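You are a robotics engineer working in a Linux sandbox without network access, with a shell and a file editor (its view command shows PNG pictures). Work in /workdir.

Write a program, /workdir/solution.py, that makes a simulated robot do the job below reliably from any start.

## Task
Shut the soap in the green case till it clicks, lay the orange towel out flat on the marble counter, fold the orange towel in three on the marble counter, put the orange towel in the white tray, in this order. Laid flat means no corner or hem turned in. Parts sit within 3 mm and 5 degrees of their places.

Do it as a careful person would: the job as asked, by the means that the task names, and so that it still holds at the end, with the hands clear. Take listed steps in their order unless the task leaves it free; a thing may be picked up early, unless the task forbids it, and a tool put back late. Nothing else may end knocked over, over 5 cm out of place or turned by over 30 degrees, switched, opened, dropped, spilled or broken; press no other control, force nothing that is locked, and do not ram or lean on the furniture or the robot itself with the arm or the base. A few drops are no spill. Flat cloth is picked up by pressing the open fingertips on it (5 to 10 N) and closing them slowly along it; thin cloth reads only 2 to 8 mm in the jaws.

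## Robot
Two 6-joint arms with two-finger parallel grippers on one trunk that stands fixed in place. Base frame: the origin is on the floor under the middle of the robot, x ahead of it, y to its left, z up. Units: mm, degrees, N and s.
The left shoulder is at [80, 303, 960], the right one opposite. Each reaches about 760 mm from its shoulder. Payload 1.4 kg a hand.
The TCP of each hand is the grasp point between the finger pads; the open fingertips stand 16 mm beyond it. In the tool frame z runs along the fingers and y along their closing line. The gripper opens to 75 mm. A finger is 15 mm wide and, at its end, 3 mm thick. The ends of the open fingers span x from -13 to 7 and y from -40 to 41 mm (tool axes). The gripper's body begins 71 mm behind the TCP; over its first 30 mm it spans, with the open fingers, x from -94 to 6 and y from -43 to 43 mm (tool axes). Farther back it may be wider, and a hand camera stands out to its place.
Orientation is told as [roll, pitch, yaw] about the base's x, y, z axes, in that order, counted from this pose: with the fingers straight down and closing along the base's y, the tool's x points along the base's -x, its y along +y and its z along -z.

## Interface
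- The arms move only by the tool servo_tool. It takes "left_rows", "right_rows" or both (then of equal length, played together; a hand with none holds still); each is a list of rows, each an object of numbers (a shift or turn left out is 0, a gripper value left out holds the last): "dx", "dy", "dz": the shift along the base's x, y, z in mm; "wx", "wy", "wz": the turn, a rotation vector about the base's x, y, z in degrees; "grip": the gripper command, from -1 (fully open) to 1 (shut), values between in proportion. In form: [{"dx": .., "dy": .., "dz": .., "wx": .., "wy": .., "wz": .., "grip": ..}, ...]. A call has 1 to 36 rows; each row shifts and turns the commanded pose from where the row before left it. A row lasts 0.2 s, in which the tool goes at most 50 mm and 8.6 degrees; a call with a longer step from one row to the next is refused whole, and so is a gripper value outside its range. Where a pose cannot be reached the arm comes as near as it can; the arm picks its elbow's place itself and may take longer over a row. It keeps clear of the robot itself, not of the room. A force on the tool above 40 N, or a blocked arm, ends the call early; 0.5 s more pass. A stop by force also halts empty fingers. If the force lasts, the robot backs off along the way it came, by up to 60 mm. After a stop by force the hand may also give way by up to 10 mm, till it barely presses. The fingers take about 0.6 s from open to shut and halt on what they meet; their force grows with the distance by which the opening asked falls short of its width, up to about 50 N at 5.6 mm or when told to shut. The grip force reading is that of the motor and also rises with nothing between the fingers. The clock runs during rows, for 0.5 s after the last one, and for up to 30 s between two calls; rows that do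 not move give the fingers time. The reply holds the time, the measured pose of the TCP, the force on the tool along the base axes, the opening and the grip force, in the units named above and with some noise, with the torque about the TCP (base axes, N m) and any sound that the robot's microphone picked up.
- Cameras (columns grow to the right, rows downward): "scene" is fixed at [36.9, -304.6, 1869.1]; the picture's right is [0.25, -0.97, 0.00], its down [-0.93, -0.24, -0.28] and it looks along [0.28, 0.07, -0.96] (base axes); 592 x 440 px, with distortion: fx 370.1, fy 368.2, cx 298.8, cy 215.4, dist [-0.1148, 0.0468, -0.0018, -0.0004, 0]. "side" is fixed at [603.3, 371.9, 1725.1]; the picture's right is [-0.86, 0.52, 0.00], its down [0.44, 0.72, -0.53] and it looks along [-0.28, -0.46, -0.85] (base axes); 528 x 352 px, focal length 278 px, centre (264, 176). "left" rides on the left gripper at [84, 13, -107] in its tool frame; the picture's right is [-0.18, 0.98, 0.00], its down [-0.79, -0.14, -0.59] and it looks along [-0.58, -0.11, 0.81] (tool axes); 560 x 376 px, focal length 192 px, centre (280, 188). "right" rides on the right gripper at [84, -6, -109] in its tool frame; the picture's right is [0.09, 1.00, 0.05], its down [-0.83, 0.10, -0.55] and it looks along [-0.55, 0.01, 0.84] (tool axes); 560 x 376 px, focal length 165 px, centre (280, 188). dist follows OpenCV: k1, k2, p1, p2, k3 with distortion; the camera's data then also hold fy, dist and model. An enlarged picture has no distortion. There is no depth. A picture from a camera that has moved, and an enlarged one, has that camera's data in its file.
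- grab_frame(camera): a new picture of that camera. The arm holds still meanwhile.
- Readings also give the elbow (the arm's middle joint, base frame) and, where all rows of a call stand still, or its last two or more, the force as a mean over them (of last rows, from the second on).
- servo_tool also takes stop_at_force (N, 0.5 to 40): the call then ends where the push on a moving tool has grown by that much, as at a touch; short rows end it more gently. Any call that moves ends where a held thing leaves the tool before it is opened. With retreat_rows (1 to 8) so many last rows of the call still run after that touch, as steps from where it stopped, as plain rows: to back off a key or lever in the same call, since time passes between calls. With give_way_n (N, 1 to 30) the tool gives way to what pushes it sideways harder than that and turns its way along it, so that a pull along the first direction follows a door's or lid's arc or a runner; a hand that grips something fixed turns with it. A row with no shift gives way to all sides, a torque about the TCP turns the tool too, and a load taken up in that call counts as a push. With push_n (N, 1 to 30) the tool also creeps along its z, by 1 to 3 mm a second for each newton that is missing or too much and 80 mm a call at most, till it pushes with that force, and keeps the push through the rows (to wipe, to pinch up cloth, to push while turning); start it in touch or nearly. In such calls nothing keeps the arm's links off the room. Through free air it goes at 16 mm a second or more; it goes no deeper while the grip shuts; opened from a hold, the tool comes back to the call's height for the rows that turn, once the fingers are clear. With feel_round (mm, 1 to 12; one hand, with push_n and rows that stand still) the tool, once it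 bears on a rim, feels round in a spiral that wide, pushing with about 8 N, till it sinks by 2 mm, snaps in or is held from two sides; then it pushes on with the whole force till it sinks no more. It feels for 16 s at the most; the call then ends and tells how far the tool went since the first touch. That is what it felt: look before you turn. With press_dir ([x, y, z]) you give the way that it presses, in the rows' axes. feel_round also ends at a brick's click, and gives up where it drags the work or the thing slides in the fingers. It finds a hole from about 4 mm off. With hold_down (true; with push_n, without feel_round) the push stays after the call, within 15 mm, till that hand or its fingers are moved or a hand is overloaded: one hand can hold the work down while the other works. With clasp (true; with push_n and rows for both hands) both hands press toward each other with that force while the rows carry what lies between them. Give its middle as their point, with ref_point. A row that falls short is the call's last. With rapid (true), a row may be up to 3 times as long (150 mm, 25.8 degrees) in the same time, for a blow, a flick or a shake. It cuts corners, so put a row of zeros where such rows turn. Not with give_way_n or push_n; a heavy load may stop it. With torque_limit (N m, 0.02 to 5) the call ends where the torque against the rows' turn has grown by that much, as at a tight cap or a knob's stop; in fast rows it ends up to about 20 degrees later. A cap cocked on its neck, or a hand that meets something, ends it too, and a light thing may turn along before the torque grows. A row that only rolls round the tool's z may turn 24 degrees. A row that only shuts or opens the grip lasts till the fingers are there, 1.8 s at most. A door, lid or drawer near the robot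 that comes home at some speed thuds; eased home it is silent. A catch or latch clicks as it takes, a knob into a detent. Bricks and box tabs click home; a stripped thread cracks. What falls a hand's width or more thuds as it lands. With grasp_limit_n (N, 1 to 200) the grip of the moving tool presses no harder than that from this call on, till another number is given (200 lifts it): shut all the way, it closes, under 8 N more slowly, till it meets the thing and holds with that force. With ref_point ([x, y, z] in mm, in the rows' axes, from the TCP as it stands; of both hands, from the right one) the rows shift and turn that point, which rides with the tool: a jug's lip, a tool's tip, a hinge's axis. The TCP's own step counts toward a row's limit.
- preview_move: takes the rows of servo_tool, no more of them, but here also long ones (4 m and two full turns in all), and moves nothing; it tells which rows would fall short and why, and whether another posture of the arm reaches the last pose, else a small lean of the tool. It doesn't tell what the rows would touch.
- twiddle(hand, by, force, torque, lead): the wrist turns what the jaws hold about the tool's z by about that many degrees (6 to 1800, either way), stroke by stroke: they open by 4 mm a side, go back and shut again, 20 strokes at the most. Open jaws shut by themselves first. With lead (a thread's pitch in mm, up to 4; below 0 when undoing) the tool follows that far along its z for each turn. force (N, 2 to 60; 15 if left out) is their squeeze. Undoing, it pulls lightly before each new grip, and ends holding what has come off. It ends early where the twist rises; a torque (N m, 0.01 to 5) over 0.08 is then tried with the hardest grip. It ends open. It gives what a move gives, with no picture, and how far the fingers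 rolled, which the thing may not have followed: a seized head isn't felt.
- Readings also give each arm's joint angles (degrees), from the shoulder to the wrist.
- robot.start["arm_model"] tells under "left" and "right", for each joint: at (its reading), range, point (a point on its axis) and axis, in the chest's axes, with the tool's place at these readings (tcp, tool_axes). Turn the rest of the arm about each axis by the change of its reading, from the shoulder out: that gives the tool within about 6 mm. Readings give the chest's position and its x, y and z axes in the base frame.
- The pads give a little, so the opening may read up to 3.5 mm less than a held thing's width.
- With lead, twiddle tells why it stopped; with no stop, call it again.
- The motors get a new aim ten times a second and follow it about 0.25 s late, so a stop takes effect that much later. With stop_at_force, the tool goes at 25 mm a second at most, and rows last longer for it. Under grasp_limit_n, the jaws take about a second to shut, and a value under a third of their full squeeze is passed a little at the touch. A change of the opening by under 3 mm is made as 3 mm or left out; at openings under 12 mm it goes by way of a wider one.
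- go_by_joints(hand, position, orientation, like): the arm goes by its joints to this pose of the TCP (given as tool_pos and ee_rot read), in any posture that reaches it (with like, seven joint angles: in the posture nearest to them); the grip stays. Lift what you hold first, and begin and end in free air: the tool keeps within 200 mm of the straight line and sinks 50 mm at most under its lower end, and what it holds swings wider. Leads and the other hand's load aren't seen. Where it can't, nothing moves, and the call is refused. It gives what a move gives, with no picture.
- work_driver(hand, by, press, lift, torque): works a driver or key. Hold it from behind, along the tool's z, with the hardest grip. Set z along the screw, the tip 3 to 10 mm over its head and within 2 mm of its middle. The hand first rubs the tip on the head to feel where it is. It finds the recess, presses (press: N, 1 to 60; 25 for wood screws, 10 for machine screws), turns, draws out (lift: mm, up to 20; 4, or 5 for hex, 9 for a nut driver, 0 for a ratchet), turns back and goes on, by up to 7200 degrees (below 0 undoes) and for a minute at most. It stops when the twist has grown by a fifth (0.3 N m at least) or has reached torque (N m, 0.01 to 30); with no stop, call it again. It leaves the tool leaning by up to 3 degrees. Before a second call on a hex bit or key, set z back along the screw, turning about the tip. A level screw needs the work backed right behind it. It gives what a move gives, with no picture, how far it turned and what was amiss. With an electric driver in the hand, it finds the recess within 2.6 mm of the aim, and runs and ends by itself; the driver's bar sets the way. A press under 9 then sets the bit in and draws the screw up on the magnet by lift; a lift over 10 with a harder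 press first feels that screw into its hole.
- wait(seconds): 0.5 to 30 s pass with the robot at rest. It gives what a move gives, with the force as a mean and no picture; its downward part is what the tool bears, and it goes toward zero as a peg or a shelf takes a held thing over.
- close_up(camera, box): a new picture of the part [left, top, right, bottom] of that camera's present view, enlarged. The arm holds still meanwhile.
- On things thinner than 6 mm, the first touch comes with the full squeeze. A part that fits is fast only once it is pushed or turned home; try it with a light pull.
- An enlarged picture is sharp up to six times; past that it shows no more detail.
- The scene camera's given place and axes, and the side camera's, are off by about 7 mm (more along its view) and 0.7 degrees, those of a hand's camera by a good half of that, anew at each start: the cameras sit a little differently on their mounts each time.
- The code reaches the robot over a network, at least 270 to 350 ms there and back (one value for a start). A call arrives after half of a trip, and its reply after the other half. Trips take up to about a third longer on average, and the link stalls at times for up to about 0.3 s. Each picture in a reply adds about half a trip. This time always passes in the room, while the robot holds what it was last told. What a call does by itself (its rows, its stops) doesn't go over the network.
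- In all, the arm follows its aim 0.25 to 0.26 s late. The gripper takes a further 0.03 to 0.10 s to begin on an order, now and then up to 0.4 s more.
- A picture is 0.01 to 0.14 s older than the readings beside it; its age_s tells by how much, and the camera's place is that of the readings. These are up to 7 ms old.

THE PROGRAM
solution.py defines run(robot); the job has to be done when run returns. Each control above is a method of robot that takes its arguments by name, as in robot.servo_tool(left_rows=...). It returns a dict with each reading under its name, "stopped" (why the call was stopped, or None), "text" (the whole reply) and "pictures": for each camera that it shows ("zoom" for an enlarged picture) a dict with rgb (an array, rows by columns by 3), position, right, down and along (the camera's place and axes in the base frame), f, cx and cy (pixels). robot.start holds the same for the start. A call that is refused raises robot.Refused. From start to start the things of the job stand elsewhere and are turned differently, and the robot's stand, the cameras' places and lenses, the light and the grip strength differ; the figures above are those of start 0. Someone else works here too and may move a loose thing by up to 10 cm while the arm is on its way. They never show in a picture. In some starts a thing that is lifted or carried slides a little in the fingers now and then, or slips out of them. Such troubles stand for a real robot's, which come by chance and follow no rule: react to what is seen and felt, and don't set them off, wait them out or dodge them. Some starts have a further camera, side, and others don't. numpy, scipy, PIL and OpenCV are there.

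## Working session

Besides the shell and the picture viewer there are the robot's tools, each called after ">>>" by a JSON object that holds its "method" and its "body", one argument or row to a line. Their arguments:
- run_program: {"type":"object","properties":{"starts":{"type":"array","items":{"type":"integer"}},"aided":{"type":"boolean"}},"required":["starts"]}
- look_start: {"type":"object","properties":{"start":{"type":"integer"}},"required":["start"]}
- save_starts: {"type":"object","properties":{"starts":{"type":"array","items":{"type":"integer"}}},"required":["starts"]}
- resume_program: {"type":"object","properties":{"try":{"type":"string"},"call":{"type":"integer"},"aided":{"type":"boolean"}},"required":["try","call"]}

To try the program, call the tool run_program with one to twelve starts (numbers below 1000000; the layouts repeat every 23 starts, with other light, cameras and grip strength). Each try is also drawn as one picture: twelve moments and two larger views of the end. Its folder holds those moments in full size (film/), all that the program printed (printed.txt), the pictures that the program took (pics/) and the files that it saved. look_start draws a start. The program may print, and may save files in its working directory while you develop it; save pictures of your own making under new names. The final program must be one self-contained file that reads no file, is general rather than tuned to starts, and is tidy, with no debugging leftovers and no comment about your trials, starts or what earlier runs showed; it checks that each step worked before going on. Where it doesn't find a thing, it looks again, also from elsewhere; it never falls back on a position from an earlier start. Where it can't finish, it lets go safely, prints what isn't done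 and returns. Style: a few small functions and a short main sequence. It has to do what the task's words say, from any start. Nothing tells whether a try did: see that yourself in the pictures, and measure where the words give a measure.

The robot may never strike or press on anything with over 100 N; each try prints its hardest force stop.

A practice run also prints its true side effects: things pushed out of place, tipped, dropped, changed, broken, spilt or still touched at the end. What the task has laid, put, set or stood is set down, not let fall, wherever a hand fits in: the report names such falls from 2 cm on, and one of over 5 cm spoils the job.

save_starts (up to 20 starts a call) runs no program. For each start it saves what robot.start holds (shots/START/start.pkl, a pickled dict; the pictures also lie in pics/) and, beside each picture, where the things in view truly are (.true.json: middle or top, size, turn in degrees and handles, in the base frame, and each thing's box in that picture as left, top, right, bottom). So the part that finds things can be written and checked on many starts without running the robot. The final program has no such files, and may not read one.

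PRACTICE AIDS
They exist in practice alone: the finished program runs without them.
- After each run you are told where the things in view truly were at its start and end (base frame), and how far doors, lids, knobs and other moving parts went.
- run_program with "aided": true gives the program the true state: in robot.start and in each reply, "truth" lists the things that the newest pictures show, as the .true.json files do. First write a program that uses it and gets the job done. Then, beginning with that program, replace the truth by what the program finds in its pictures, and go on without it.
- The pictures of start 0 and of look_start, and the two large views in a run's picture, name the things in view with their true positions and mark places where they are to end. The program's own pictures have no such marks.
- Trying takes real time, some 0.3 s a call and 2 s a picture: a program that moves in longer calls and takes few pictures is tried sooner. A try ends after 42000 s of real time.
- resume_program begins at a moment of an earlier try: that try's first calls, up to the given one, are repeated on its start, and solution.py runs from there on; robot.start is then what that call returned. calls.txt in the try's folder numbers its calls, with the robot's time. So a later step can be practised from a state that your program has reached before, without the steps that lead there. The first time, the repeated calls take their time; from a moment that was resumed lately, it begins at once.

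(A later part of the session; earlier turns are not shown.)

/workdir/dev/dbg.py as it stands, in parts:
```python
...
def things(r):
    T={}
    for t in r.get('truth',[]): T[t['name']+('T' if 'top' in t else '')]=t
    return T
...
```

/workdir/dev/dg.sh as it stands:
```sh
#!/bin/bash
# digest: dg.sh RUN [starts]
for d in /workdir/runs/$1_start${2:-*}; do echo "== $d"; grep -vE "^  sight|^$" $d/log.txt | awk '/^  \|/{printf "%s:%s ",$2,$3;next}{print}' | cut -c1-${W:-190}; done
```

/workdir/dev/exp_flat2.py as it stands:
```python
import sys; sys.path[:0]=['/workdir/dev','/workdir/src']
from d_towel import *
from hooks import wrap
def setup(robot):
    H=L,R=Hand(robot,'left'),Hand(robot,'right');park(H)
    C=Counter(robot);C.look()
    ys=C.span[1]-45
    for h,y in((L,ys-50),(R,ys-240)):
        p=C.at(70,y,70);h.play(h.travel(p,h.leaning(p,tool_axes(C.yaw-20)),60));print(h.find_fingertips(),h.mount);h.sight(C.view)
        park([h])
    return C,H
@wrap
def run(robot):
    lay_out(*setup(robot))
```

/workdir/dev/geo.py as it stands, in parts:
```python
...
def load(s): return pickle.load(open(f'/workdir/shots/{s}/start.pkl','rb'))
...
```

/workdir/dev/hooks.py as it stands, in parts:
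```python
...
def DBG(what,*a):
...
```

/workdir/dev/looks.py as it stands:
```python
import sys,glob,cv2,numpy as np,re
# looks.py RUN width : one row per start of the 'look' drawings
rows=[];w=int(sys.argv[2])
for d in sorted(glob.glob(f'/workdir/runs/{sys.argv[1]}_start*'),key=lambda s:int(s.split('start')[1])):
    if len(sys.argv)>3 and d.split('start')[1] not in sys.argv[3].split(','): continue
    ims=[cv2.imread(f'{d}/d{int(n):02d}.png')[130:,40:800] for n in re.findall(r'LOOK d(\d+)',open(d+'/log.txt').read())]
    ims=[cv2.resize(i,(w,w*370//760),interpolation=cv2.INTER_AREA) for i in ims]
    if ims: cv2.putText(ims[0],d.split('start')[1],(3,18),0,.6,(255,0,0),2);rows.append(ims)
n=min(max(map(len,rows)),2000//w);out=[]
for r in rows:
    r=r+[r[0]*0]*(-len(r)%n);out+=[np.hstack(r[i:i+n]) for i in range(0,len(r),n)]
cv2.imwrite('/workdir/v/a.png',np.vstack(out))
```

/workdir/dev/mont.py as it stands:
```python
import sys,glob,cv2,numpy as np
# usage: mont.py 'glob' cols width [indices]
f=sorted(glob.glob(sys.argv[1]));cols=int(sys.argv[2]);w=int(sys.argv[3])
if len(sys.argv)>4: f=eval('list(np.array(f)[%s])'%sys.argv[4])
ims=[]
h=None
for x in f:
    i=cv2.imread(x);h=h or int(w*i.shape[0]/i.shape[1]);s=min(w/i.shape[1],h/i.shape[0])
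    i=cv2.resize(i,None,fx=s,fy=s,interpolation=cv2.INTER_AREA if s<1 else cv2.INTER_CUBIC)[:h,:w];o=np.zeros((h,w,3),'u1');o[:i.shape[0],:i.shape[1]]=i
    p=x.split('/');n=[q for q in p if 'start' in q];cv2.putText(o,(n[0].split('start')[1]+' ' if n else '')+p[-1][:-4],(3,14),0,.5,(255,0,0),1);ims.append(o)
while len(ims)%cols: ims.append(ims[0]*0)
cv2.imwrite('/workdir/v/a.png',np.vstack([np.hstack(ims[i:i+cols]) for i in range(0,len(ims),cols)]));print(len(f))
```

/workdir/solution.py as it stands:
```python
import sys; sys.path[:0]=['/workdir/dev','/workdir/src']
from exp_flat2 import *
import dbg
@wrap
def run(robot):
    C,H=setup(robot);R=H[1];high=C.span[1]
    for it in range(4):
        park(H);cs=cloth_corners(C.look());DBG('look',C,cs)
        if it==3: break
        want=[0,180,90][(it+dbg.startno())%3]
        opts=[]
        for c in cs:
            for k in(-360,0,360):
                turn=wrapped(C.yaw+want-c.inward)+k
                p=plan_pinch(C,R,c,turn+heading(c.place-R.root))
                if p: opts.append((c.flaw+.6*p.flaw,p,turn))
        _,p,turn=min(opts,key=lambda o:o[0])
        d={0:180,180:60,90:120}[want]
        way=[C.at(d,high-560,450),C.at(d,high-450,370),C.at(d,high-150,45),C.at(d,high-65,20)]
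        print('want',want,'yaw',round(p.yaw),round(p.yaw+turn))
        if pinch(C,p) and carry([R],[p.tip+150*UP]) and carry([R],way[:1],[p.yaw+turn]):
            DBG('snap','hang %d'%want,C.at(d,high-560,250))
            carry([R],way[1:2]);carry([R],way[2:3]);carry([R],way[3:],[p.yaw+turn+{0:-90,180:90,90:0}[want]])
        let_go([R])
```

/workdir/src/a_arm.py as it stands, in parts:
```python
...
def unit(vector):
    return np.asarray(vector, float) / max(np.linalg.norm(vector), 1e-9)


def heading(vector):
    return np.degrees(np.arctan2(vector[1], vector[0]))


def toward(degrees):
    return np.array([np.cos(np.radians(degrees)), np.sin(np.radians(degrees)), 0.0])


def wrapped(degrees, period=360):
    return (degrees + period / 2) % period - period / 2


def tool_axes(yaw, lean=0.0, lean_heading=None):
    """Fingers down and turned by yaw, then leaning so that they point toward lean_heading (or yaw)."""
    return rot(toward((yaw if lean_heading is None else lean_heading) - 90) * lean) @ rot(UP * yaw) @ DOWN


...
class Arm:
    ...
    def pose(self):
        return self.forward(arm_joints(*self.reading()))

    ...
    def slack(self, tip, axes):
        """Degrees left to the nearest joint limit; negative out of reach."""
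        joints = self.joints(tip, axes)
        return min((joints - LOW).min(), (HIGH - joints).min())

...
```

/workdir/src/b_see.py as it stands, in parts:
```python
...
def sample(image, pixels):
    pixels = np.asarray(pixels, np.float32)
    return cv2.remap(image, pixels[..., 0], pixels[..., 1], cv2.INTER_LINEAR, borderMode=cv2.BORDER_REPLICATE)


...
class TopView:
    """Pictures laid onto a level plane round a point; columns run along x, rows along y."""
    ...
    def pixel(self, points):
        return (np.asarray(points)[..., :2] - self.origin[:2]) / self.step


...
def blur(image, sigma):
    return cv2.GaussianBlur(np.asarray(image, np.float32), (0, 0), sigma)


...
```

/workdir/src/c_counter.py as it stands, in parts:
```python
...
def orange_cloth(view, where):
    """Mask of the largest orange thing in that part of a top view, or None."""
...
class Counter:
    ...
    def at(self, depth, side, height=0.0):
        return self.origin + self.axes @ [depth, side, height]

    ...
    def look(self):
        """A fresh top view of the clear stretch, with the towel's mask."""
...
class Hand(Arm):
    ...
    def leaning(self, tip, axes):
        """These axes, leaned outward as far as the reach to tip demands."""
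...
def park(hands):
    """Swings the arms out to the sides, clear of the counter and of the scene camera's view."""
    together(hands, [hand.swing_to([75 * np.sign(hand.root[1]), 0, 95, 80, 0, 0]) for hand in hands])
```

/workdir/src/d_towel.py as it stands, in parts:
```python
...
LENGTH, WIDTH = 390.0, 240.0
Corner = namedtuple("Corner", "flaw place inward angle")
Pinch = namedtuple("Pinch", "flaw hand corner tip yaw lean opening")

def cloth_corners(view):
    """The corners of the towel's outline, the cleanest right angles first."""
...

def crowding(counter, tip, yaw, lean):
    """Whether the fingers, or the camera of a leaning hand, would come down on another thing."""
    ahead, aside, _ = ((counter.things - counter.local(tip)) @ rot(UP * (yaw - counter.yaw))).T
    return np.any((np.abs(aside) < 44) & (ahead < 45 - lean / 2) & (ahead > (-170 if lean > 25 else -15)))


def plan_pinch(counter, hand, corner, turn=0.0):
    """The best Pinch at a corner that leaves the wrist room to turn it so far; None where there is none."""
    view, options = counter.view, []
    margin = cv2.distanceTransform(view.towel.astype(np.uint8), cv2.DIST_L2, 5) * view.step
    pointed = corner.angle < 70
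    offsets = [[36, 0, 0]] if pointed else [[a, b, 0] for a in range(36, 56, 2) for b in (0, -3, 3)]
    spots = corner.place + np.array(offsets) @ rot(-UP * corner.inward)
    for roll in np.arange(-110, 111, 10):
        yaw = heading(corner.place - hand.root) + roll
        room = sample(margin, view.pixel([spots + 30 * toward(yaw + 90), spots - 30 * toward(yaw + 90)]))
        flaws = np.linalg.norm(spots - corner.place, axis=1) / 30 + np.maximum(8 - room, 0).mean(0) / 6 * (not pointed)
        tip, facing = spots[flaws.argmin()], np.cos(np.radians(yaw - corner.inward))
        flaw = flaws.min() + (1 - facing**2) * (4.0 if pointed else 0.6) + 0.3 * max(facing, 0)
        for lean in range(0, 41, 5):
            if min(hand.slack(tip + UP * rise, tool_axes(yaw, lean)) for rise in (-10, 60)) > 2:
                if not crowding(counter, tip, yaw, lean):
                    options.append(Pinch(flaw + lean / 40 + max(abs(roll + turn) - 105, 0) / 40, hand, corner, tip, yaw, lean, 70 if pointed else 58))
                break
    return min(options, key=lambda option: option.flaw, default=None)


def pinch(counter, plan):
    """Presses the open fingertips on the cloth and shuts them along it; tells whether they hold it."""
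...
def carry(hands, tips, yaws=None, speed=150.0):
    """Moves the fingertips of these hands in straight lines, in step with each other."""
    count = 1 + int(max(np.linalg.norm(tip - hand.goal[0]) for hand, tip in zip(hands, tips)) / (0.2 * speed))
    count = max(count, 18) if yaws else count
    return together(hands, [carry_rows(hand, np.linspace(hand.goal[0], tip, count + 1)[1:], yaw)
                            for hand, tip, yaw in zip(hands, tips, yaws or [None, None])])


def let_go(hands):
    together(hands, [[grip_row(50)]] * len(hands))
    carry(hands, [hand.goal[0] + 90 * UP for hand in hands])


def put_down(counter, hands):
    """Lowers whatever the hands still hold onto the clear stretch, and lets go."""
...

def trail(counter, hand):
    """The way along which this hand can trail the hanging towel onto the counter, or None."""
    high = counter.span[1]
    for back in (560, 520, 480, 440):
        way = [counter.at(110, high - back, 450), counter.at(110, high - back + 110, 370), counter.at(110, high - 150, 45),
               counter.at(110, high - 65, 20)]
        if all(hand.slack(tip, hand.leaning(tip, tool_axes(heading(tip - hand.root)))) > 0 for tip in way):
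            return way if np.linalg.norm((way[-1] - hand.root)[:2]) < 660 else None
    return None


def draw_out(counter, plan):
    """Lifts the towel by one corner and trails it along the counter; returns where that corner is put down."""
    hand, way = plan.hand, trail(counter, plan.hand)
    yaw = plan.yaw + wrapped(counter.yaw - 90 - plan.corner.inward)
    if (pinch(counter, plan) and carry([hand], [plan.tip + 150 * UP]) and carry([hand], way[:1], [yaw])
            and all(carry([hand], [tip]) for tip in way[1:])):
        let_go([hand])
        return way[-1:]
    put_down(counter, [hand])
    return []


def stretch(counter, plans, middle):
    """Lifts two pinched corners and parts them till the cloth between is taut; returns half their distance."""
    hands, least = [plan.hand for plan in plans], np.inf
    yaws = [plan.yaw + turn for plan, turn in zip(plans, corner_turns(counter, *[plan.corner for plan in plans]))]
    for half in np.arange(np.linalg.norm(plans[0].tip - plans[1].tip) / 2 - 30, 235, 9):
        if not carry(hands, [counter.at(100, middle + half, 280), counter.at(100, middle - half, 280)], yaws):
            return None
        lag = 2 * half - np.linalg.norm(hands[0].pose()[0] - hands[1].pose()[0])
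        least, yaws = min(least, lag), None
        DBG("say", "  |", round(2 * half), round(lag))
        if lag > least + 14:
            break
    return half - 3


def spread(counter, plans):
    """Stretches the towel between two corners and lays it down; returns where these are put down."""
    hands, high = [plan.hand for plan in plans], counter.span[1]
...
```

View /workdir/v/a.png

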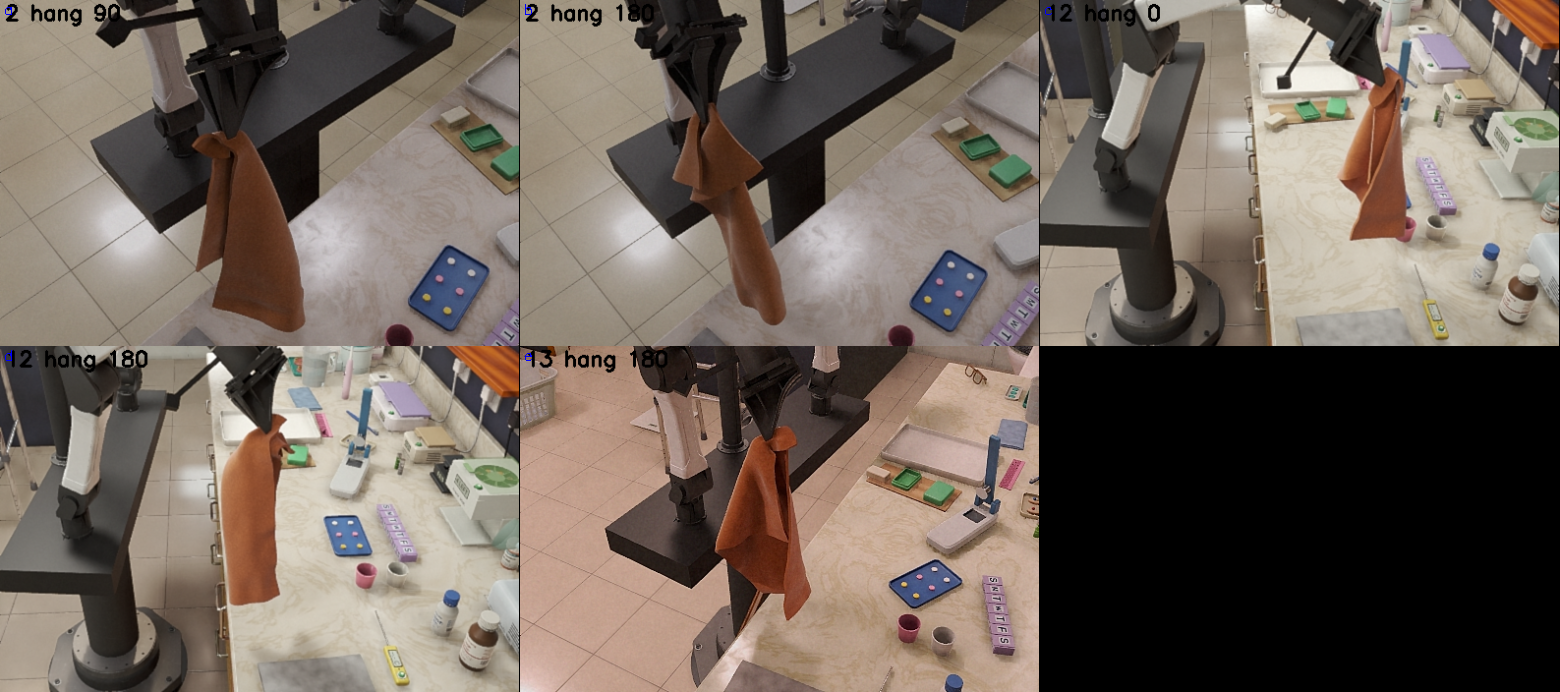

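```bash
cd /workdir && python - <<'E'
d=open('src/d_towel.py').read()
d=d.replace('''def crowding(''','''def hidden_hem(view, start, end):
    """The share of the best nearly straight line between two corners along which no hem shows."""
    along, across = np.meshgrid(np.linspace(0.04, 0.96, 70), np.arange(-50.0, 51), indexing="ij")
    places = start + along[..., None] * (end - start) + across[..., None] * unit(np.cross(UP, end - start))
    tones = sample(blur(np.log(view.rgb[..., 1] + 6), 0.8), view.pixel(places))
    costs = np.clip(1.3 - np.abs(np.gradient(tones, axis=1)) / 0.04, 0, 1)
    costs[[0, -1]] += np.maximum(np.abs(across[0]) - 14, 0)
    total, bend = costs[0], 0.04 * np.subtract.outer(across[0], across[0])**2
    for cost in costs[1:]:
        total = cost + (total + bend).min(1)
    return total.min() / len(costs)


def crowding(''',1)
open('src/d_towel.py','w').write(d)
E
cat > dev/t10.py <<'E'
import sys,glob,pickle; sys.path[:0]=['/workdir/dev','/workdir/src']
from d_towel import *
def lv(f):
    rgb,vo,co,cy,t=pickle.load(open(f,'rb'))
    v=TopView(vo+[250,420,0],(250,420),1.0);v.rgb=rgb.astype('f4');v.seen[:]=rgb.any(-1)
    v.towel=orange_cloth(v,(v.points-co)@toward(cy)>0);return v,t
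if __name__=='__main__':
  out=[]
  for f in sorted(sum((glob.glob(f'/workdir/runs/{r}_*/look*.pkl') for r in sys.argv[1:]),[])):
    v,t=lv(f);cs=cloth_corners(v);oc=np.array(t['own_corners'])
    def lab(c): d=np.linalg.norm((oc-c.place)[:,:2],axis=1);return d.argmin() if d.min()<35 else '-'
    for i,a in enumerate(cs):
        for b in cs[i+1:]:
            g=np.linalg.norm(a.place-b.place)
            if 300<g<430: out.append((round(hidden_hem(v,a.place,b.place),2),f[14:-4],'%s%s'%(lab(a),lab(b)),round(g),round(a.flaw,1),round(b.flaw,1)))
  for o in sorted(out):
    if o[0]<.3 or o[2] in('01','10','23','32'): print(*o)
E
python dev/t10.py 019 024 025
```

```text
0.01 019_start13/look06 -1 351 1.1 3.2
0.01 019_start5/look04 23 390 0.6 0.8
0.01 019_start5/look05 -- 367 4.8 4.8
0.01 019_start5/look05 01 358 2.5 3.3
0.01 019_start5/look05 23 373 0.7 2.5
0.01 024_start2/look03 01 354 1.4 5.5
0.02 019_start5/look04 -0 416 4.4 4.8
0.02 019_start5/look05 0- 404 2.5 4.8
0.02 019_start5/look05 1- 322 3.3 4.8
0.02 019_start5/look05 2- 349 0.7 4.6
0.03 025_start12/look02 3- 335 2.0 4.5
0.04 019_start12/look03 -1 348 2.1 3.1
0.04 019_start13/look04 3- 303 1.2 2.9
0.04 024_start12/look02 3- 309 0.5 3.6
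0.05 019_start12/look06 32 361 1.9 3.4
0.05 019_start13/look06 23 365 0.7 2.6
0.05 019_start5/look03 3- 308 0.5 2.3
0.05 024_start2/look05 -2 387 1.4 3.5
0.05 025_start12/look02 23 383 0.6 2.0
0.06 019_start13/look03 2- 320 3.0 7.4
0.07 019_start12/look06 3- 399 1.9 3.6
0.07 019_start13/look03 23 344 3.0 5.3
0.07 025_start2/look03 -3 346 0.6 2.9
0.08 019_start1/look06 0- 390 2.5 4.0
0.08 019_start2/look03 13 318 2.1 3.8
0.09 019_start2/look03 31 344 1.4 2.1
0.09 019_start2/look05 01 352 0.4 0.5
0.09 025_start2/look02 -3 350 0.6 2.7
0.11 019_start1/look04 0- 354 1.2 4.0
0.11 025_start2/look04 -- 367 0.6 4.2
0.13 019_start13/look06 31 362 2.6 3.2
0.14 019_start2/look04 31 309 1.7 1.8
0.16 024_start2/look03 3- 315 1.3 3.1
0.17 019_start14/look02 -2 307 1.1 2.3
0.17 019_start14/look03 -2 306 1.5 2.3
0.18 025_start2/look03 13 394 2.1 2.9
0.19 019_start14/look04 -2 306 1.5 2.4
0.19 025_start2/look04 0- 355 1.0 4.4
0.2 019_start14/look04 32 316 1.0 2.4
0.2 019_start14/look05 32 312 0.6 2.4
0.21 019_start13/look05 32 324 0.9 6.0
0.21 019_start5/look05 2- 366 0.7 6.1
0.21 025_start2/look02 13 396 2.1 2.7
0.22 019_start5/look03 -0 341 2.3 3.0
0.22 019_start5/look05 1- 328 3.3 5.8
0.23 019_start13/look04 32 324 1.2 3.9
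0.23 019_start13/look05 32 325 0.9 1.8
0.23 019_start13/look06 2- 365 0.7 1.1
0.23 019_start14/look03 32 320 1.0 2.3
0.23 019_start14/look05 -2 307 1.6 2.4
0.23 019_start5/look05 -- 372 4.8 5.8
0.23 024_start2/look03 31 386 1.3 5.5
0.24 019_start14/look06 13 409 0.7 4.4
0.27 019_start14/look02 32 320 0.8 2.3
0.27 019_start14/look06 10 346 0.7 4.7
0.27 025_start2/look04 3- 336 0.7 4.4
0.28 024_start2/look05 1- 348 0.5 1.4
0.31 019_start1/look06 10 354 0.7 2.5
0.32 019_start1/look03 10 318 0.4 0.8
0.32 024_start2/look04 32 377 0.9 1.6
0.33 019_start1/look05 10 328 0.5 1.8
0.33 019_start5/look03 32 321 0.5 0.6
0.34 019_start12/look04 32 358 1.8 6.7
0.34 019_start2/look03 01 311 1.3 2.1
0.36 019_start1/look04 10 316 0.7 1.2
0.38 019_start2/look04 01 312 1.0 1.8
0.6 024_start2/look03 23 317 0.5 1.3
0.69 019_start12/look03 32 335 1.3 3.7
0.7 019_start2/look04 23 356 0.5 1.7
0.73 019_start12/look03 32 345 1.3 5.5
```

```bash
cd /workdir && python - <<'E'
d=open('src/d_towel.py').read()
d=d.replace("def plan_pinch(counter, hand, corner, turn=0.0):","def plan_pinch(counter, hand, corner, turn, goal):")
d=d.replace("leaves the wrist room to turn it so far;","leaves the wrist room to turn it so far on the way to goal;")
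d=d.replace("max(abs(roll + turn) - 105, 0) / 40, hand, corner, tip, yaw, lean, 70 if pointed else 58))","max(abs(yaw + turn - heading(goal - hand.root)) - 105, 0) / 40, hand, corner, tip, yaw, lean, 70 if pointed else 58, turn))")
d=d.replace("yaw lean opening","yaw lean opening turn")
i=d.index('def trail(')
d=d[:i]+'''def trail(counter, hand):
    """The way along which this hand can trail the hanging towel onto the counter, or None."""
    high = counter.span[1]
    for back in (540, 500, 460, 420):
        way = [counter.at(100, high - back, 450), counter.at(100, high - back + 100, 370), counter.at(100, high - 150, 45),
               counter.at(100, high - 65, 20)]
        if all(hand.slack(tip, hand.leaning(tip, tool_axes(heading(tip - hand.root)))) > 0 for tip in way):
            return way if np.linalg.norm((way[-1] - hand.root)[:2]) < 660 else None
    return None


def draw_out(counter, plan):
    """Lifts the towel by one corner and trails it along the counter; returns where that corner is put down."""
    hand, way, yaw = plan.hand, trail(counter, plan.hand), plan.yaw + plan.turn
    if (pinch(counter, plan) and carry([hand], [plan.tip + 150 * UP])
            and all(carry([hand], [tip], yaws) for tip, yaws in zip(way, ([yaw], None, None, [yaw - 90])))):
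        let_go([hand])
        return way[-1:]
    put_down(counter, [hand])
    return []


def stretch(counter, plans, middle):
    """Lifts two pinched corners and parts them till the cloth between is taut; returns half their distance."""
    hands, yaws, least = [plan.hand for plan in plans], [plan.yaw + plan.turn for plan in plans], np.inf
    for half in np.arange(np.linalg.norm(plans[0].tip - plans[1].tip) / 2 - 20, 215, 8):
        if not carry(hands, [counter.at(100, middle + half, 280), counter.at(100, middle - half, 280)], yaws):
            return None
        lag = 2 * half - np.linalg.norm(hands[0].pose()[0] - hands[1].pose()[0])
        least, yaws = min(least, lag), None
        DBG("say", "  |", round(2 * half), round(lag))
        if lag > least + 12:
            return half - (lag - least - 5) / 2
    return half


def spread(counter, plans):
    """Stretches the towel between two corners and lays it down; returns where these are put down."""
    hands, middle = [plan.hand for plan in plans], counter.span[1] - 25 - LENGTH / 2
    lifted = all(pinch(counter, plan) for plan in plans) and carry(hands, [hand.goal[0] + 100 * UP for hand in hands])
    half = lifted and stretch(counter, plans, middle)
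    if half:
        behind = counter.things[np.abs(counter.things[:, 1] - middle) < LENGTH / 2 + 10, 0]
        far = np.clip(behind.min(initial=300) - 8, WIDTH - 15, WIDTH + 15) - 30
        if toward_robot(counter, *[plan.corner for plan in plans]):
            way = (far + 30, 260), (far + 30, 225), (far - 20, 185), (far - 150, 45), (far - 180, 20)
        else:
            front = max(-20, 150 - np.linalg.norm((counter.at(0, middle - half) - hands[1].root)[:2]))
            way = (front, 250), (front, 200), (far - 70, 50), (far - 5, 35)
        DBG("snap", "hang", counter.at(100, middle, 130))
        if all(carry(hands, [counter.at(depth, middle + half, height), counter.at(depth, middle - half, height)], speed=100)
               for depth, height in way):
            tips = [hand.goal[0] for hand in hands]
            DBG("snap", "laid", counter.at(100, middle, 0))
            let_go(hands)
            return tips
    put_down(counter, hands)
    return []


def toward_robot(counter, left, right):
    """Whether the towel lies well spread behind these two corners, so that they should stay in front."""
    towel = counter.view.points[counter.view.towel]
    return len(towel) > 0.75 * LENGTH * WIDTH and np.cross(right.place - left.place, towel.mean(0) - left.place)[2] > 0


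def best_pair(counter, hands, corners, held):
    """Pinches at the two ends of a long hem that lies free, or None."""
    options = []
    for left in corners:
        for right in corners:
            way, flaws = right.place - left.place, sorted([left.flaw, right.flaw])
            if abs(np.linalg.norm(way) - LENGTH + 25) < 50 and way[1] < -150 and flaws[0] < 1.2 and flaws[1] < 1.6:
                hidden = hidden_hem(counter.view, left.place, right.place)
                DBG("say", "  pair", np.round([np.linalg.norm(way), 100 * hidden]))
                inward = 45 if toward_robot(counter, left, right) else (135 if DBG("variant") else 90)
                plans = [plan_pinch(counter, hand, corner, wrapped(counter.yaw - sign * inward - corner.inward),
                                    counter.at(100, counter.span[1] - 220 + sign * 165))
                         for hand, corner, sign in zip(hands, (left, right), (1, -1))]
                if hidden < 0.25 and all(plans):
                    options.append((sum(flaws) + 5 * hidden + 0.3 * (plans[0].flaw + plans[1].flaw), plans))
    return min(options, key=lambda option: option[0], default=(0, None))[1]


def lay_out(counter, hands):
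    """Works at the towel until it lies flat."""
    held = []
    for _ in range(7):
        park(hands)
        corners = cloth_corners(counter.look())
        for tip in held:
            for i in np.flatnonzero([np.linalg.norm(corner.place - tip) < 70 for corner in corners])[:1]:
                corners[i] = corners[i]._replace(flaw=min(corners[i].flaw, 1.5))
        DBG("look", counter, corners)
        if counter.view.towel.sum() > 0.99 * LENGTH * WIDTH or _ == 6:
            return
        pair = best_pair(counter, hands, corners, held)
        if pair:
            held = spread(counter, pair)
            continue
        plans = [plan_pinch(counter, hand, corner, wrapped(counter.yaw - corner.inward) + lap, trail(counter, hand)[0])
                 for hand in hands if trail(counter, hand) for corner in corners for lap in (-360, 0, 360)
                 if all(np.linalg.norm(corner.place - tip) > 70 for tip in held)]
        plan = min(filter(None, plans), key=lambda plan: plan.corner.flaw + 0.4 * plan.flaw)
        held = draw_out(counter, plan)
''' 
open('src/d_towel.py','w').write(d)
E
cp dev/exp_flat2.py solution.py
```

```text
(no output)
```

>>> {"method": "run_program", "body": {
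  "starts": [2,5,12,13],
  "aided": true
}}

```text
start 2: the program ran to its end; ended at 360 s after 176 calls; force stops 0; side effects: none; picture: runs/026_start2/film.png
truly, at the start (base frame, mm): green soap case middle [408.0, 227.0, 780.0], turned -20.0 degrees; small soap cake middle [329.0, 234.0, 781.0], turned -12.0 degrees; soap case lid middle [497.0, 213.0, 780.0], turned -7.0 degrees; orange towel middle [452.0, -304.0, 783.0], its own corners [[411.0, -213.0, 767.0], [531.0, -300.0, 767.0], [613.0, -312.0, 772.0], [331.0, -389.0, 767.0]], 36% lying open; marble counter top [416.0, 264.0, 765.0], turned -87.0 degrees; white tray top [418.0, 451.0, 768.0], turned 3.0 degrees; white tray middle [418.0, 451.0, 777.0], turned 3.0 degrees; tablet middle [571.0, -156.0, 771.0], turned 10.0 degrees; soap board middle [426.0, 216.0, 767.0], turned -11.0 degrees; tablet counting tray middle [583.0, -108.0, 769.0], turned -80.0 degrees; tablet middle [603.0, -105.0, 771.0], turned 10.0 degrees; tablet middle [610.0, -149.0, 771.0], turned 10.0 degrees; blue face flannel middle [567.0, 662.0, 770.0], its own corners [[542.0, 572.0, 767.0], [543.0, 573.0, 773.0], [520.0, 739.0, 773.0], [516.0, 739.0, 767.0]], 56% lying open; medicine cup middle [594.0, -257.0, 785.0], turned 3.0 degrees; top tablet drawer middle [393.0, 478.0, 582.0], slid to 42.6 (shut 0.0, open 380.0); comb middle [623.0, 479.0, 767.0], turned -89.0 degrees
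truly, at the end (base frame, mm): green soap case middle [408.0, 227.0, 780.0], turned -20.0 degrees; small soap cake middle [329.0, 234.0, 781.0], turned -12.0 degrees; soap case lid middle [497.0, 213.0, 780.0], turned -7.0 degrees; orange towel middle [414.0, -50.0, 777.0], its own corners [[352.0, -175.0, 769.0], [389.0, 156.0, 799.0], [306.0, -26.0, 770.0], [476.0, -222.0, 772.0]], 47% lying open; marble counter top [416.0, 264.0, 765.0], turned -87.0 degrees; white tray top [418.0, 451.0, 768.0], turned 3.0 degrees; white tray middle [418.0, 451.0, 777.0], turned 3.0 degrees; grey face flannel middle [452.0, -520.0, 770.0], its own corners [[557.0, -553.0, 767.0], [556.0, -552.0, 773.0], [360.0, -573.0, 773.0], [360.0, -577.0, 767.0]], 55% lying open
truly, parts that move: top tablet drawer slides from 0 (shut) to 380 (open) mm: 42.6 at the start, 42.6 to 42.6 on the way, 42.6 at the end; top hearing drawer slides from 0 (shut) to 380 (open) mm: 0 at the start, 0 to 0 on the way, 0 at the end; crusher lever turns from 0 (shut) to 80 (open) degrees: 80 at the start, 80 to 80 on the way, 80 at the end; sunday lid turns from 0 (shut) to 115 (open) degrees: -0 at the start, -0 to -0 on the way, -0 at the end; monday lid turns from 0 (shut) to 115 (open) degrees: -0 at the start, -0 to -0 on the way, -0 at the end; wednesday lid turns from 0 (shut) to 115 (open) degrees: -0 at the start, -0 to -0 on the way, -0 at the end; water thermometer power button slides from 0 (shut) to 3 (open) mm: -0 at the start, -0 to -0 on the way, -0 at the end; tuesday lid turns from 0 (shut) to 115 (open) degrees: -0 at the start, -0 to -0 on the way, -0 at the end
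[0.36, 0.46, 0.75, 0.37, 0.3, 0.33, 0.47]

start 5: the program ran to its end; ended at 132 s after 91 calls; force stops 0; side effects: none; picture: runs/026_start5/film.png
truly, at the start (base frame, mm): green soap case middle [463.0, 137.0, 782.0], turned 6.0 degrees; small soap cake middle [373.0, 161.0, 783.0], turned -124.0 degrees; soap case lid middle [558.0, 140.0, 782.0], turned -164.0 degrees; orange towel middle [446.0, -393.0, 785.0], its own corners [[384.0, -315.0, 769.0], [524.0, -375.0, 769.0], [597.0, -343.0, 774.0], [364.0, -482.0, 772.0]], 33% lying open; marble counter top [483.0, 144.0, 766.0], turned -92.0 degrees; white tray top [509.0, 324.0, 770.0], turned -4.0 degrees; white tray middle [509.0, 324.0, 779.0], turned -4.0 degrees; tablet counting tray middle [615.0, -221.0, 771.0], turned -46.0 degrees; soap board middle [478.0, 122.0, 769.0], turned -5.0 degrees; tablet middle [632.0, -267.0, 773.0], turned 44.0 degrees; tablet middle [660.0, -239.0, 773.0], turned 44.0 degrees; medicine cup middle [608.0, -392.0, 787.0], turned -2.0 degrees
truly, at the end (base frame, mm): green soap case middle [463.0, 137.0, 782.0], turned 6.0 degrees; small soap cake middle [373.0, 161.0, 783.0], turned -124.0 degrees; soap case lid middle [558.0, 140.0, 782.0], turned -164.0 degrees; orange towel middle [444.0, -393.0, 783.0], its own corners [[376.0, -316.0, 769.0], [523.0, -375.0, 769.0], [597.0, -342.0, 772.0], [364.0, -485.0, 772.0]], 34% lying open; marble counter top [483.0, 144.0, 766.0], turned -92.0 degrees; white tray top [509.0, 324.0, 770.0], turned -4.0 degrees; grey face flannel middle [442.0, -640.0, 772.0], its own corners [[544.0, -683.0, 769.0], [543.0, -682.0, 775.0], [345.0, -684.0, 775.0], [345.0, -688.0, 769.0]], 55% lying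 open
truly, parts that move: top hearing drawer slides from 0 (shut) to 380 (open) mm: 35.8 at the start, 35.8 to 35.8 on the way, 35.8 at the end; crusher lever turns from 0 (shut) to 80 (open) degrees: 80 at the start, 80 to 80 on the way, 80 at the end; thursday lid turns from 0 (shut) to 115 (open) degrees: -0 at the start, -0 to -0 on the way, -0 at the end; wednesday lid turns from 0 (shut) to 115 (open) degrees: -0 at the start, -0 to -0 on the way, -0 at the end; friday lid turns from 0 (shut) to 115 (open) degrees: -0 at the start, -0 to -0 on the way, -0 at the end; water thermometer power button slides from 0 (shut) to 3 (open) mm: -0 at the start, -0 to -0 on the way, -0 at the end
[0.33, 0.33, 0.33, 0.33, 0.34, 0.34, 0.34]

start 12: the program ran to its end; ended at 343 s after 173 calls; force stops 0; side effects: none; picture: runs/026_start12/film.png
truly, at the start (base frame, mm): green soap case middle [498.0, 165.0, 771.0], turned 22.0 degrees; small soap cake middle [404.0, 101.0, 773.0], turned 138.0 degrees; soap case lid middle [584.0, 182.0, 772.0], turned -10.0 degrees; orange towel middle [536.0, -387.0, 775.0], its own corners [[513.0, -293.0, 759.0], [616.0, -400.0, 759.0], [688.0, -434.0, 764.0], [409.0, -447.0, 760.0]], 33% lying open; marble counter top [498.0, 184.0, 756.0], turned -84.0 degrees; white tray top [499.0, 364.0, 760.0], turned 7.0 degrees; white tray middle [499.0, 364.0, 769.0], turned 7.0 degrees; soap board middle [507.0, 176.0, 759.0], turned 11.0 degrees; tablet counting tray middle [681.0, -170.0, 761.0], turned -84.0 degrees
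truly, at the end (base frame, mm): green soap case middle [498.0, 165.0, 771.0], turned 22.0 degrees; small soap cake middle [404.0, 101.0, 773.0], turned 138.0 degrees; soap case lid middle [584.0, 182.0, 772.0], turned -10.0 degrees; orange towel middle [483.0, -124.0, 767.0], its own corners [[422.0, -297.0, 759.0], [426.0, 84.0, 771.0], [396.0, -117.0, 759.0], [502.0, -191.0, 759.0]], 45% lying open; marble counter top [498.0, 184.0, 756.0], turned -84.0 degrees; white tray top [499.0, 364.0, 760.0], turned 7.0 degrees
truly, parts that move: top hearing drawer slides from 0 (shut) to 380 (open) mm: 0 at the start, 0 to 0 on the way, 0 at the end; crusher lever turns from 0 (shut) to 80 (open) degrees: 80 at the start, 80 to 80 on the way, 80 at the end; sunday lid turns from 0 (shut) to 115 (open) degrees: -0 at the start, -0 to -0 on the way, -0 at the end; monday lid turns from 0 (shut) to 115 (open) degrees: -0 at the start, -0 to -0 on the way, -0 at the end; tuesday lid turns from 0 (shut) to 115 (open) degrees: -0 at the start, -0 to -0 on the way, -0 at the end; wednesday lid turns from 0 (shut) to 115 (open) degrees: -0 at the start, -0 to -0 on the way, -0 at the end; thursday lid turns from 0 (shut) to 115 (open) degrees: -0 at the start, -0 to -0 on the way, -0 at the end; main top cupboard door turns from 0 (shut) to 100 (open) degrees: 0 at the start, 0 to 0 on the way, 0 at the end
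[0.33, 0.44, 0.77, 0.48, 0.42, 0.39, 0.45]

start 13: the program ran to its end; ended at 211 s after 108 calls; force stops 0; side effects: none; picture: runs/026_start13/film.png
truly, at the start (base frame, mm): green soap case middle [385.0, 215.0, 773.0], turned -7.0 degrees; small soap cake middle [307.0, 197.0, 775.0], turned -96.0 degrees; soap case lid middle [485.0, 198.0, 774.0], turned 173.0 degrees; orange towel middle [443.0, -338.0, 776.0], its own corners [[409.0, -248.0, 761.0], [522.0, -342.0, 761.0], [605.0, -348.0, 766.0], [321.0, -403.0, 762.0]], 33% lying open; marble counter top [415.0, 237.0, 758.0], turned -86.0 degrees; white tray top [417.0, 397.0, 762.0], turned 0.0 degrees; white tray middle [417.0, 397.0, 770.0], turned 0.0 degrees; tablet counting tray middle [574.0, -128.0, 763.0], turned -117.0 degrees; soap board middle [408.0, 211.0, 761.0], turned -5.0 degrees; medicine cup middle [595.0, -283.0, 778.0], turned 4.0 degrees; blue face flannel middle [564.0, 636.0, 763.0], its own corners [[539.0, 546.0, 761.0], [540.0, 547.0, 766.0], [516.0, 713.0, 766.0], [513.0, 712.0, 761.0]], 56% lying open; tablet crusher middle [586.0, 91.0, 791.0], turned -19.0 degrees; crusher lever middle [610.0, 161.0, 902.0], turned to 80.0 degrees (shut 0.0, open 80.0); comb middle [627.0, 414.0, 760.0], turned -90.0 degrees; medicine cup middle [665.0, -279.0, 778.0], turned 4.0 degrees; top tablet drawer middle [434.0, 453.0, 576.0], slid to 0.0 (shut 0.0, open 380.0)
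truly, at the end (base frame, mm): green soap case middle [385.0, 215.0, 773.0], turned -7.0 degrees; small soap cake middle [307.0, 197.0, 775.0], turned -96.0 degrees; soap case lid middle [485.0, 198.0, 774.0], turned 173.0 degrees; orange towel middle [382.0, -58.0, 761.0], its own corners [[245.0, 125.0, 755.0], [271.0, -256.0, 748.0], [505.0, -249.0, 761.0], [485.0, 145.0, 761.0]], 96% lying open; marble counter top [415.0, 237.0, 758.0], turned -86.0 degrees; white tray top [417.0, 397.0, 762.0], turned 0.0 degrees; grey face flannel middle [455.0, -547.0, 763.0], its own corners [[561.0, -579.0, 761.0], [560.0, -578.0, 766.0], [363.0, -601.0, 766.0], [363.0, -604.0, 761.0]], 55% lying open; white tray middle [417.0, 397.0, 770.0], turned 0.0 degrees
truly, parts that move: crusher lever turns from 0 (shut) to 80 (open) degrees: 80 at the start, 80 to 80 on the way, 80 at the end; top tablet drawer slides from 0 (shut) to 380 (open) mm: 0 at the start, 0 to 0 on the way, 0 at the end; top hearing drawer slides from 0 (shut) to 380 (open) mm: 25.4 at the start, 25.4 to 25.4 on the way, 25.4 at the end; sunday lid turns from 0 (shut) to 115 (open) degrees: -0 at the start, -0 to -0 on the way, -0 at the end; monday lid turns from 0 (shut) to 115 (open) degrees: -0 at the start, -0 to -0 on the way, -0 at the end; tuesday lid turns from 0 (shut) to 115 (open) degrees: -0 at the start, -0 to -0 on the way, -0 at the end; wednesday lid turns from 0 (shut) to 115 (open) degrees: -0 at the start, -0 to -0 on the way, -0 at the end; water thermometer power button slides from 0 (shut) to 3 (open) mm: -0 at the start, -0 to -0 on the way, -0 at the end
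[0.33, 0.38, 0.74, 0.96]
```

```bash
cd /workdir && dev/dg.sh 026 && python dev/looks.py 026 285
```

```text
== /workdir/runs/026_start12
True [0.7 5.8 9.1]
True [-0.3 -2.7 -3.4]
LOOK d1 32292 0.33 812.0 [[128, -290, -6], [220, -406, -6], [289, -447, -1], [10, -433, -5]]
  pinch right at [  47. -422.] yaw 7 lean 0 err [-1.3  1.3  7. ] 6.2 c3 38 w 7.0
LOOK d3 42968 0.44 784.0 [[52, -121, -2], [149, -232, -6], [94, -298, -6], [69, 82, 5]]
  pair [407.  43.]
  pair [385.   3.]
  pinch left at [94. 56.] yaw 48 lean 0 err [ 2.3 -1.2  6.9] 4.9 c3 37 w 7.6
  pinch right at [ 125. -273.] yaw -110 lean 0 err [ 0.7 -0.3  8.1] 8.0 c2 39 w 4.2
291:-3 307:0 323:4 339:14 LOOK d8 75875 0.77 796.0 [[76, 104, 31], [44, -274, -6], [225, -277, 9], [197, 108, 1]]
  pinch right at [  69. -243.] yaw 52 lean 0 err [ 2.2 -1.2  6.6] 5.8 c1 40 w 5.0
LOOK d10 45902 0.48 796.0 [[83, -245, 17], [91, 104, 0], [47, -111, 8], [156, -286, 2]]
  pair [399.  44.]
  pair [359.  17.]
  pinch left at [111.  79.] yaw -38 lean 0 err [2.  0.3 8.4] 5.1 c1 33 w 4.4
  pinch right at [  48. -224.] yaw 37 lean 0 err [0.8 1.3 8.7] 8.8 c0 41 w 7.4
269:-1 285:0 301:-1 317:3 333:10 349:18 LOOK d15 40642 0.42 794.0 [[263, -251, 11], [289, 72, 12], [181, -121, -6], [166, -295, -6]]
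  pinch right at [ 183. -259.] yaw 71 lean 10 err [ 2.3  1.3 11.2] 5.2 c3 40 w 2.9
LOOK d17 37860 0.39 803.0 [[65, -14, -6], [201, -267, -6], [99, -240, -3], [114, -104, 31]]
  pair [342.  49.]
  pinch right at [ 171. -235.] yaw 114 lean 0 err [ 0.1  0.8 10.6] 5.6 c1 44 w 6.2
LOOK d19 43537 0.45 784.0 [[37, -285, -6], [78, 93, 6], [28, -104, -6], [127, -187, -6]]
== /workdir/runs/026_start13
True [-5.2 -0.5  7.3]
True [-6.   0.1 -0.5]
LOOK d1 32085 0.33 812.0 [[109, -239, -3], [216, -340, -3], [299, -351, 0], [12, -388, -2]]
  pinch right at [  64. -375.] yaw 10 lean 0 err [-1.6 -0.7  6.3] 7.7 c3 54 w 5.5
LOOK d3 36719 0.38 802.0 [[8, -2, -3], [180, -162, -2], [56, -242, -3], [38, 110, 4]]
  pair [349.  19.]
  pair [399.  44.]
  pair [355.  25.]
  pair [396.  26.]
  pinch left at [85. 87.] yaw 53 lean 0 err [ 2.4 -1.7  4.8] 5.9 c3 52 w 8.6
  pinch right at [ 105. -215.] yaw 19 lean 0 err [ 0.2 -1.5  5. ] 7.8 c2 55 w 7.4
263:0 279:2 295:10 311:20 LOOK d8 72114 0.74 792.0 [[10, 164, -3], [23, -230, -3], [197, -231, 12], [135, 127, 0]]
  pair [390.   2.]
  pair [403.  68.]
  pair [369.   4.]
  no sight None
  pinch left at [ 51. 131.] yaw -52 lean 0 err [0.4 0.4 3.2] 8.4 c0 53 w 6.2
  pinch right at [  58. -197.] yaw 52 lean 0 err [1.6 0.9 5.3] 8.0 c1 48 w 5.9
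288:-2 304:-2 320:1 336:3 352:14 LOOK d13 94145 0.96 772.0 [[-31, 142, -9], [-28, -239, -16], [205, -246, -3], [209, 148, -3]]
== /workdir/runs/026_start2
True [-7.6  2.9  3.7]
True [-2.6 -4.  -2.9]
LOOK d1 35102 0.36 821.0 [[131, -206, 2], [247, -298, 2], [328, -314, 7], [43, -378, 2]]
  no sight 29
  pinch right at [  74. -366.] yaw 31 lean 0 err [ 2.8 -0.3  7. ] 9.8 c3 33 w 5.7
LOOK d3 45027 0.46 804.0 [[22, 1, 2], [176, -123, 2], [52, -223, 3], [108, 148, 28]]
  pair [382.   4.]
  pair [406.  17.]
  pinch left at [114. 118.] yaw -86 lean 0 err [-1.4 -0.5  6. ] 8.2 c3 31 w 4.7
  pinch right at [  82. -200.] yaw 34 lean 0 err [0.9 1.3 8.3] 8.3 c2 37 w 5.5
279:0 295:1 311:3 327:10 343:23 stopped:  ["left hand out of reach, approached as far as the arm can: row 1 (row 1: the arm can't take that pose from this posture; short by 0.0 mm and 3.0 de
LOOK d8 74450 0.75 793.0 [[42, 146, 2], [76, -200, 2], [182, -236, 22], [207, 148, 14]]
  pair [414.  69.]
  no sight 17
  pinch right at [ 62. 117.] yaw -39 lean 0 err [-2.3 -2.6 10.8] 9.4 c0 35 w 6.2
LOOK d10 35777 0.37 803.0 [[75, 141, 10], [97, -236, 15], [124, -206, 2], [84, -20, 2]]
  pair [400.  15.]
  pinch left at [ 88. 109.] yaw -71 lean 0 err [-8.2  7.   3.5] 12.2 c0 34 w 6.5
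  pinch right at [ 114. -216.] yaw -53 lean 0 err [ 2.7 -0.5 10.6] 10.1 c2 14 stopped: stopped in row 3 (right hand): the held thing left the tool; the commanded  []
w 15.3
286:-9 302:-8 318:-8 334:-8 350:-8 366:-8 382:-9 398:-9 414:-8 LOOK d15 28922 0.3 813.0 [[234, 174, 32], [46, 15, 14], [92, 29, 2], [114, 210, 29]]
  pinch right at [ 12. 121.] yaw -34 lean 0 err [-3.1 -1.2 15.6] 11.3 c1 111 w 8.6
LOOK d17 33066 0.33 824.0 [[115, -3, 2], [98, -100, 11], [19, -21, 2], [126, -50, 5]]
  pinch left at [103. -63.] yaw -83 lean 5 err [-5.7  7.6  9.4] 2.7 c3 27 w 5.5
LOOK d19 46039 0.47 806.0 [[74, -165, 4], [127, 163, 34], [35, -14, 5], [195, -218, 7]]
== /workdir/runs/026_start5
True [-3.3  1.1  1.7]
True [ 0.  -1.5 -3.6]
LOOK d1 32405 0.33 820.0 [[80, -317, 4], [222, -371, 4], [294, -335, 9], [67, -484, 7]]
MOVED
LOOK d2 32617 0.33 819.0 [[78, -317, 4], [222, -372, 4], [294, -334, 7], [67, -484, 7]]
MOVED
LOOK d3 32581 0.33 814.0 [[78, -317, 4], [222, -372, 4], [294, -334, 7], [67, -485, 7]]
MOVED
LOOK d4 32796 0.33 814.0 [[76, -318, 4], [222, -372, 4], [294, -334, 7], [67, -485, 7]]
MOVED
LOOK d5 32841 0.34 814.0 [[75, -318, 4], [222, -371, 4], [294, -334, 7], [67, -486, 7]]
MOVED
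LOOK d6 32786 0.34 813.0 [[75, -317, 4], [222, -371, 4], [294, -334, 7], [67, -487, 7]]
MOVED
LOOK d7 32980 0.34 813.0 [[72, -318, 4], [221, -371, 4], [294, -334, 7], [67, -487, 7]]
```

View /workdir/v/a.png

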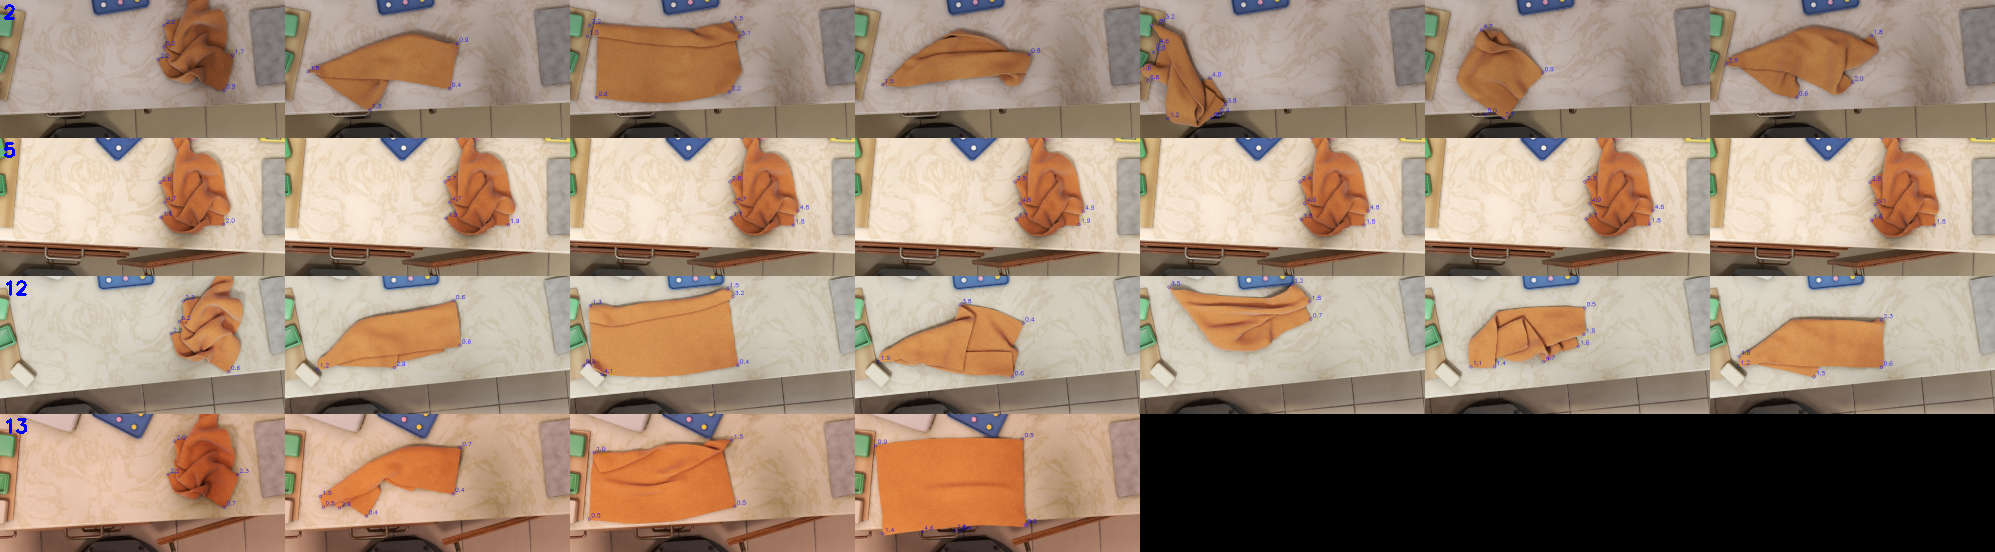

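```bash
cd /workdir && grep -n "out of reach" runs/026_start2/log.txt runs/024_start2/log.txt | cut -c1-420; grep "sight left" runs/026_start2/log.txt; awk 'NR>34 && NR<75{printf "%s:%s(%s) ", $1, substr($4,1,1),$2}' runs/026_start2/calls.txt; ls runs/026_start5/pics | head -30 | tr '\n' ' '; rm /tmp/m/*; cp runs/026_start2/d0[67].png /tmp/m/; cp runs/026_start13/d1[12].png /tmp/m;  python dev/mont.py '/tmp/m/*.png' 4 480
```

```text
runs/026_start2/log.txt:22:stopped:  ["left hand out of reach, approached as far as the arm can: row 1 (row 1: the arm can't take that pose from this posture; short by 0.0 mm and 3.0 degrees)"]
runs/024_start2/log.txt:51:stopped:  ["left hand out of reach, approached as far as the arm can: row 1 (row 1: the arm can't take that pose from this posture; short by 0.0 mm and 4.0 degrees)"]
  sight left 154 [-3.   8.6  5.2] [ 0.7  1.  -1. ]
  sight left 84 [ 2.6  2.5 -0.1] [-0.4  0.4 -0.2]
  sight left 73 [-0.6  0.1 -0.2] [-0.1  0.4 -0.1]
  sight left 94 [-2.4 -0.4 -1.7] [ 0.6 -0.4  0.1]
35:s(78.0) 36:c(78.3) 37:c(78.8) 38:c(79.4) 39:g(80.2) 40:s(85.6) 41:g(85.9) 42:s(87.5) 43:g(87.8) 44:s(89.4) 45:c(89.8) 46:s(93.4) 47:s(97.8) 48:g(98.2) 49:s(99.8) 50:g(100.1) 51:s(101.7) 52:c(102.0) 53:s(109.7) 54:s(111.3) 55:s(115.7) 56:s(116.8) 57:s(117.8) 58:s(118.8) 59:s(119.9) 60:c(120.2) 61:s(122.6) 62:s(124.0) 63:s(127.0) 64:s(128.7) 65:c(129.0) 66:s(131.7) 67:s(133.4) 68:s(141.6) 69:c(141.9) 70:c(142.5) 71:c(143.0) 72:g(143.9) 73:s(150.7) 74:g(151.1) 000_left.json 000_left.png 000_right.json 000_right.png 000_scene.json 000_scene.png 000_side.json 000_side.png 002_scene.json 002_scene.png 003_zoom.json 003_zoom.png 004_zoom.json 004_zoom.png 005_zoom.json 005_zoom.png 008_zoom.json 008_zoom.png 009_left.json 009_left.png 013_zoom.json 013_zoom.png 014_right.json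 014_right.png 018_zoom.json 018_zoom.png 019_zoom.json 019_zoom.png 020_zoom.json 020_zoom.png 4
```

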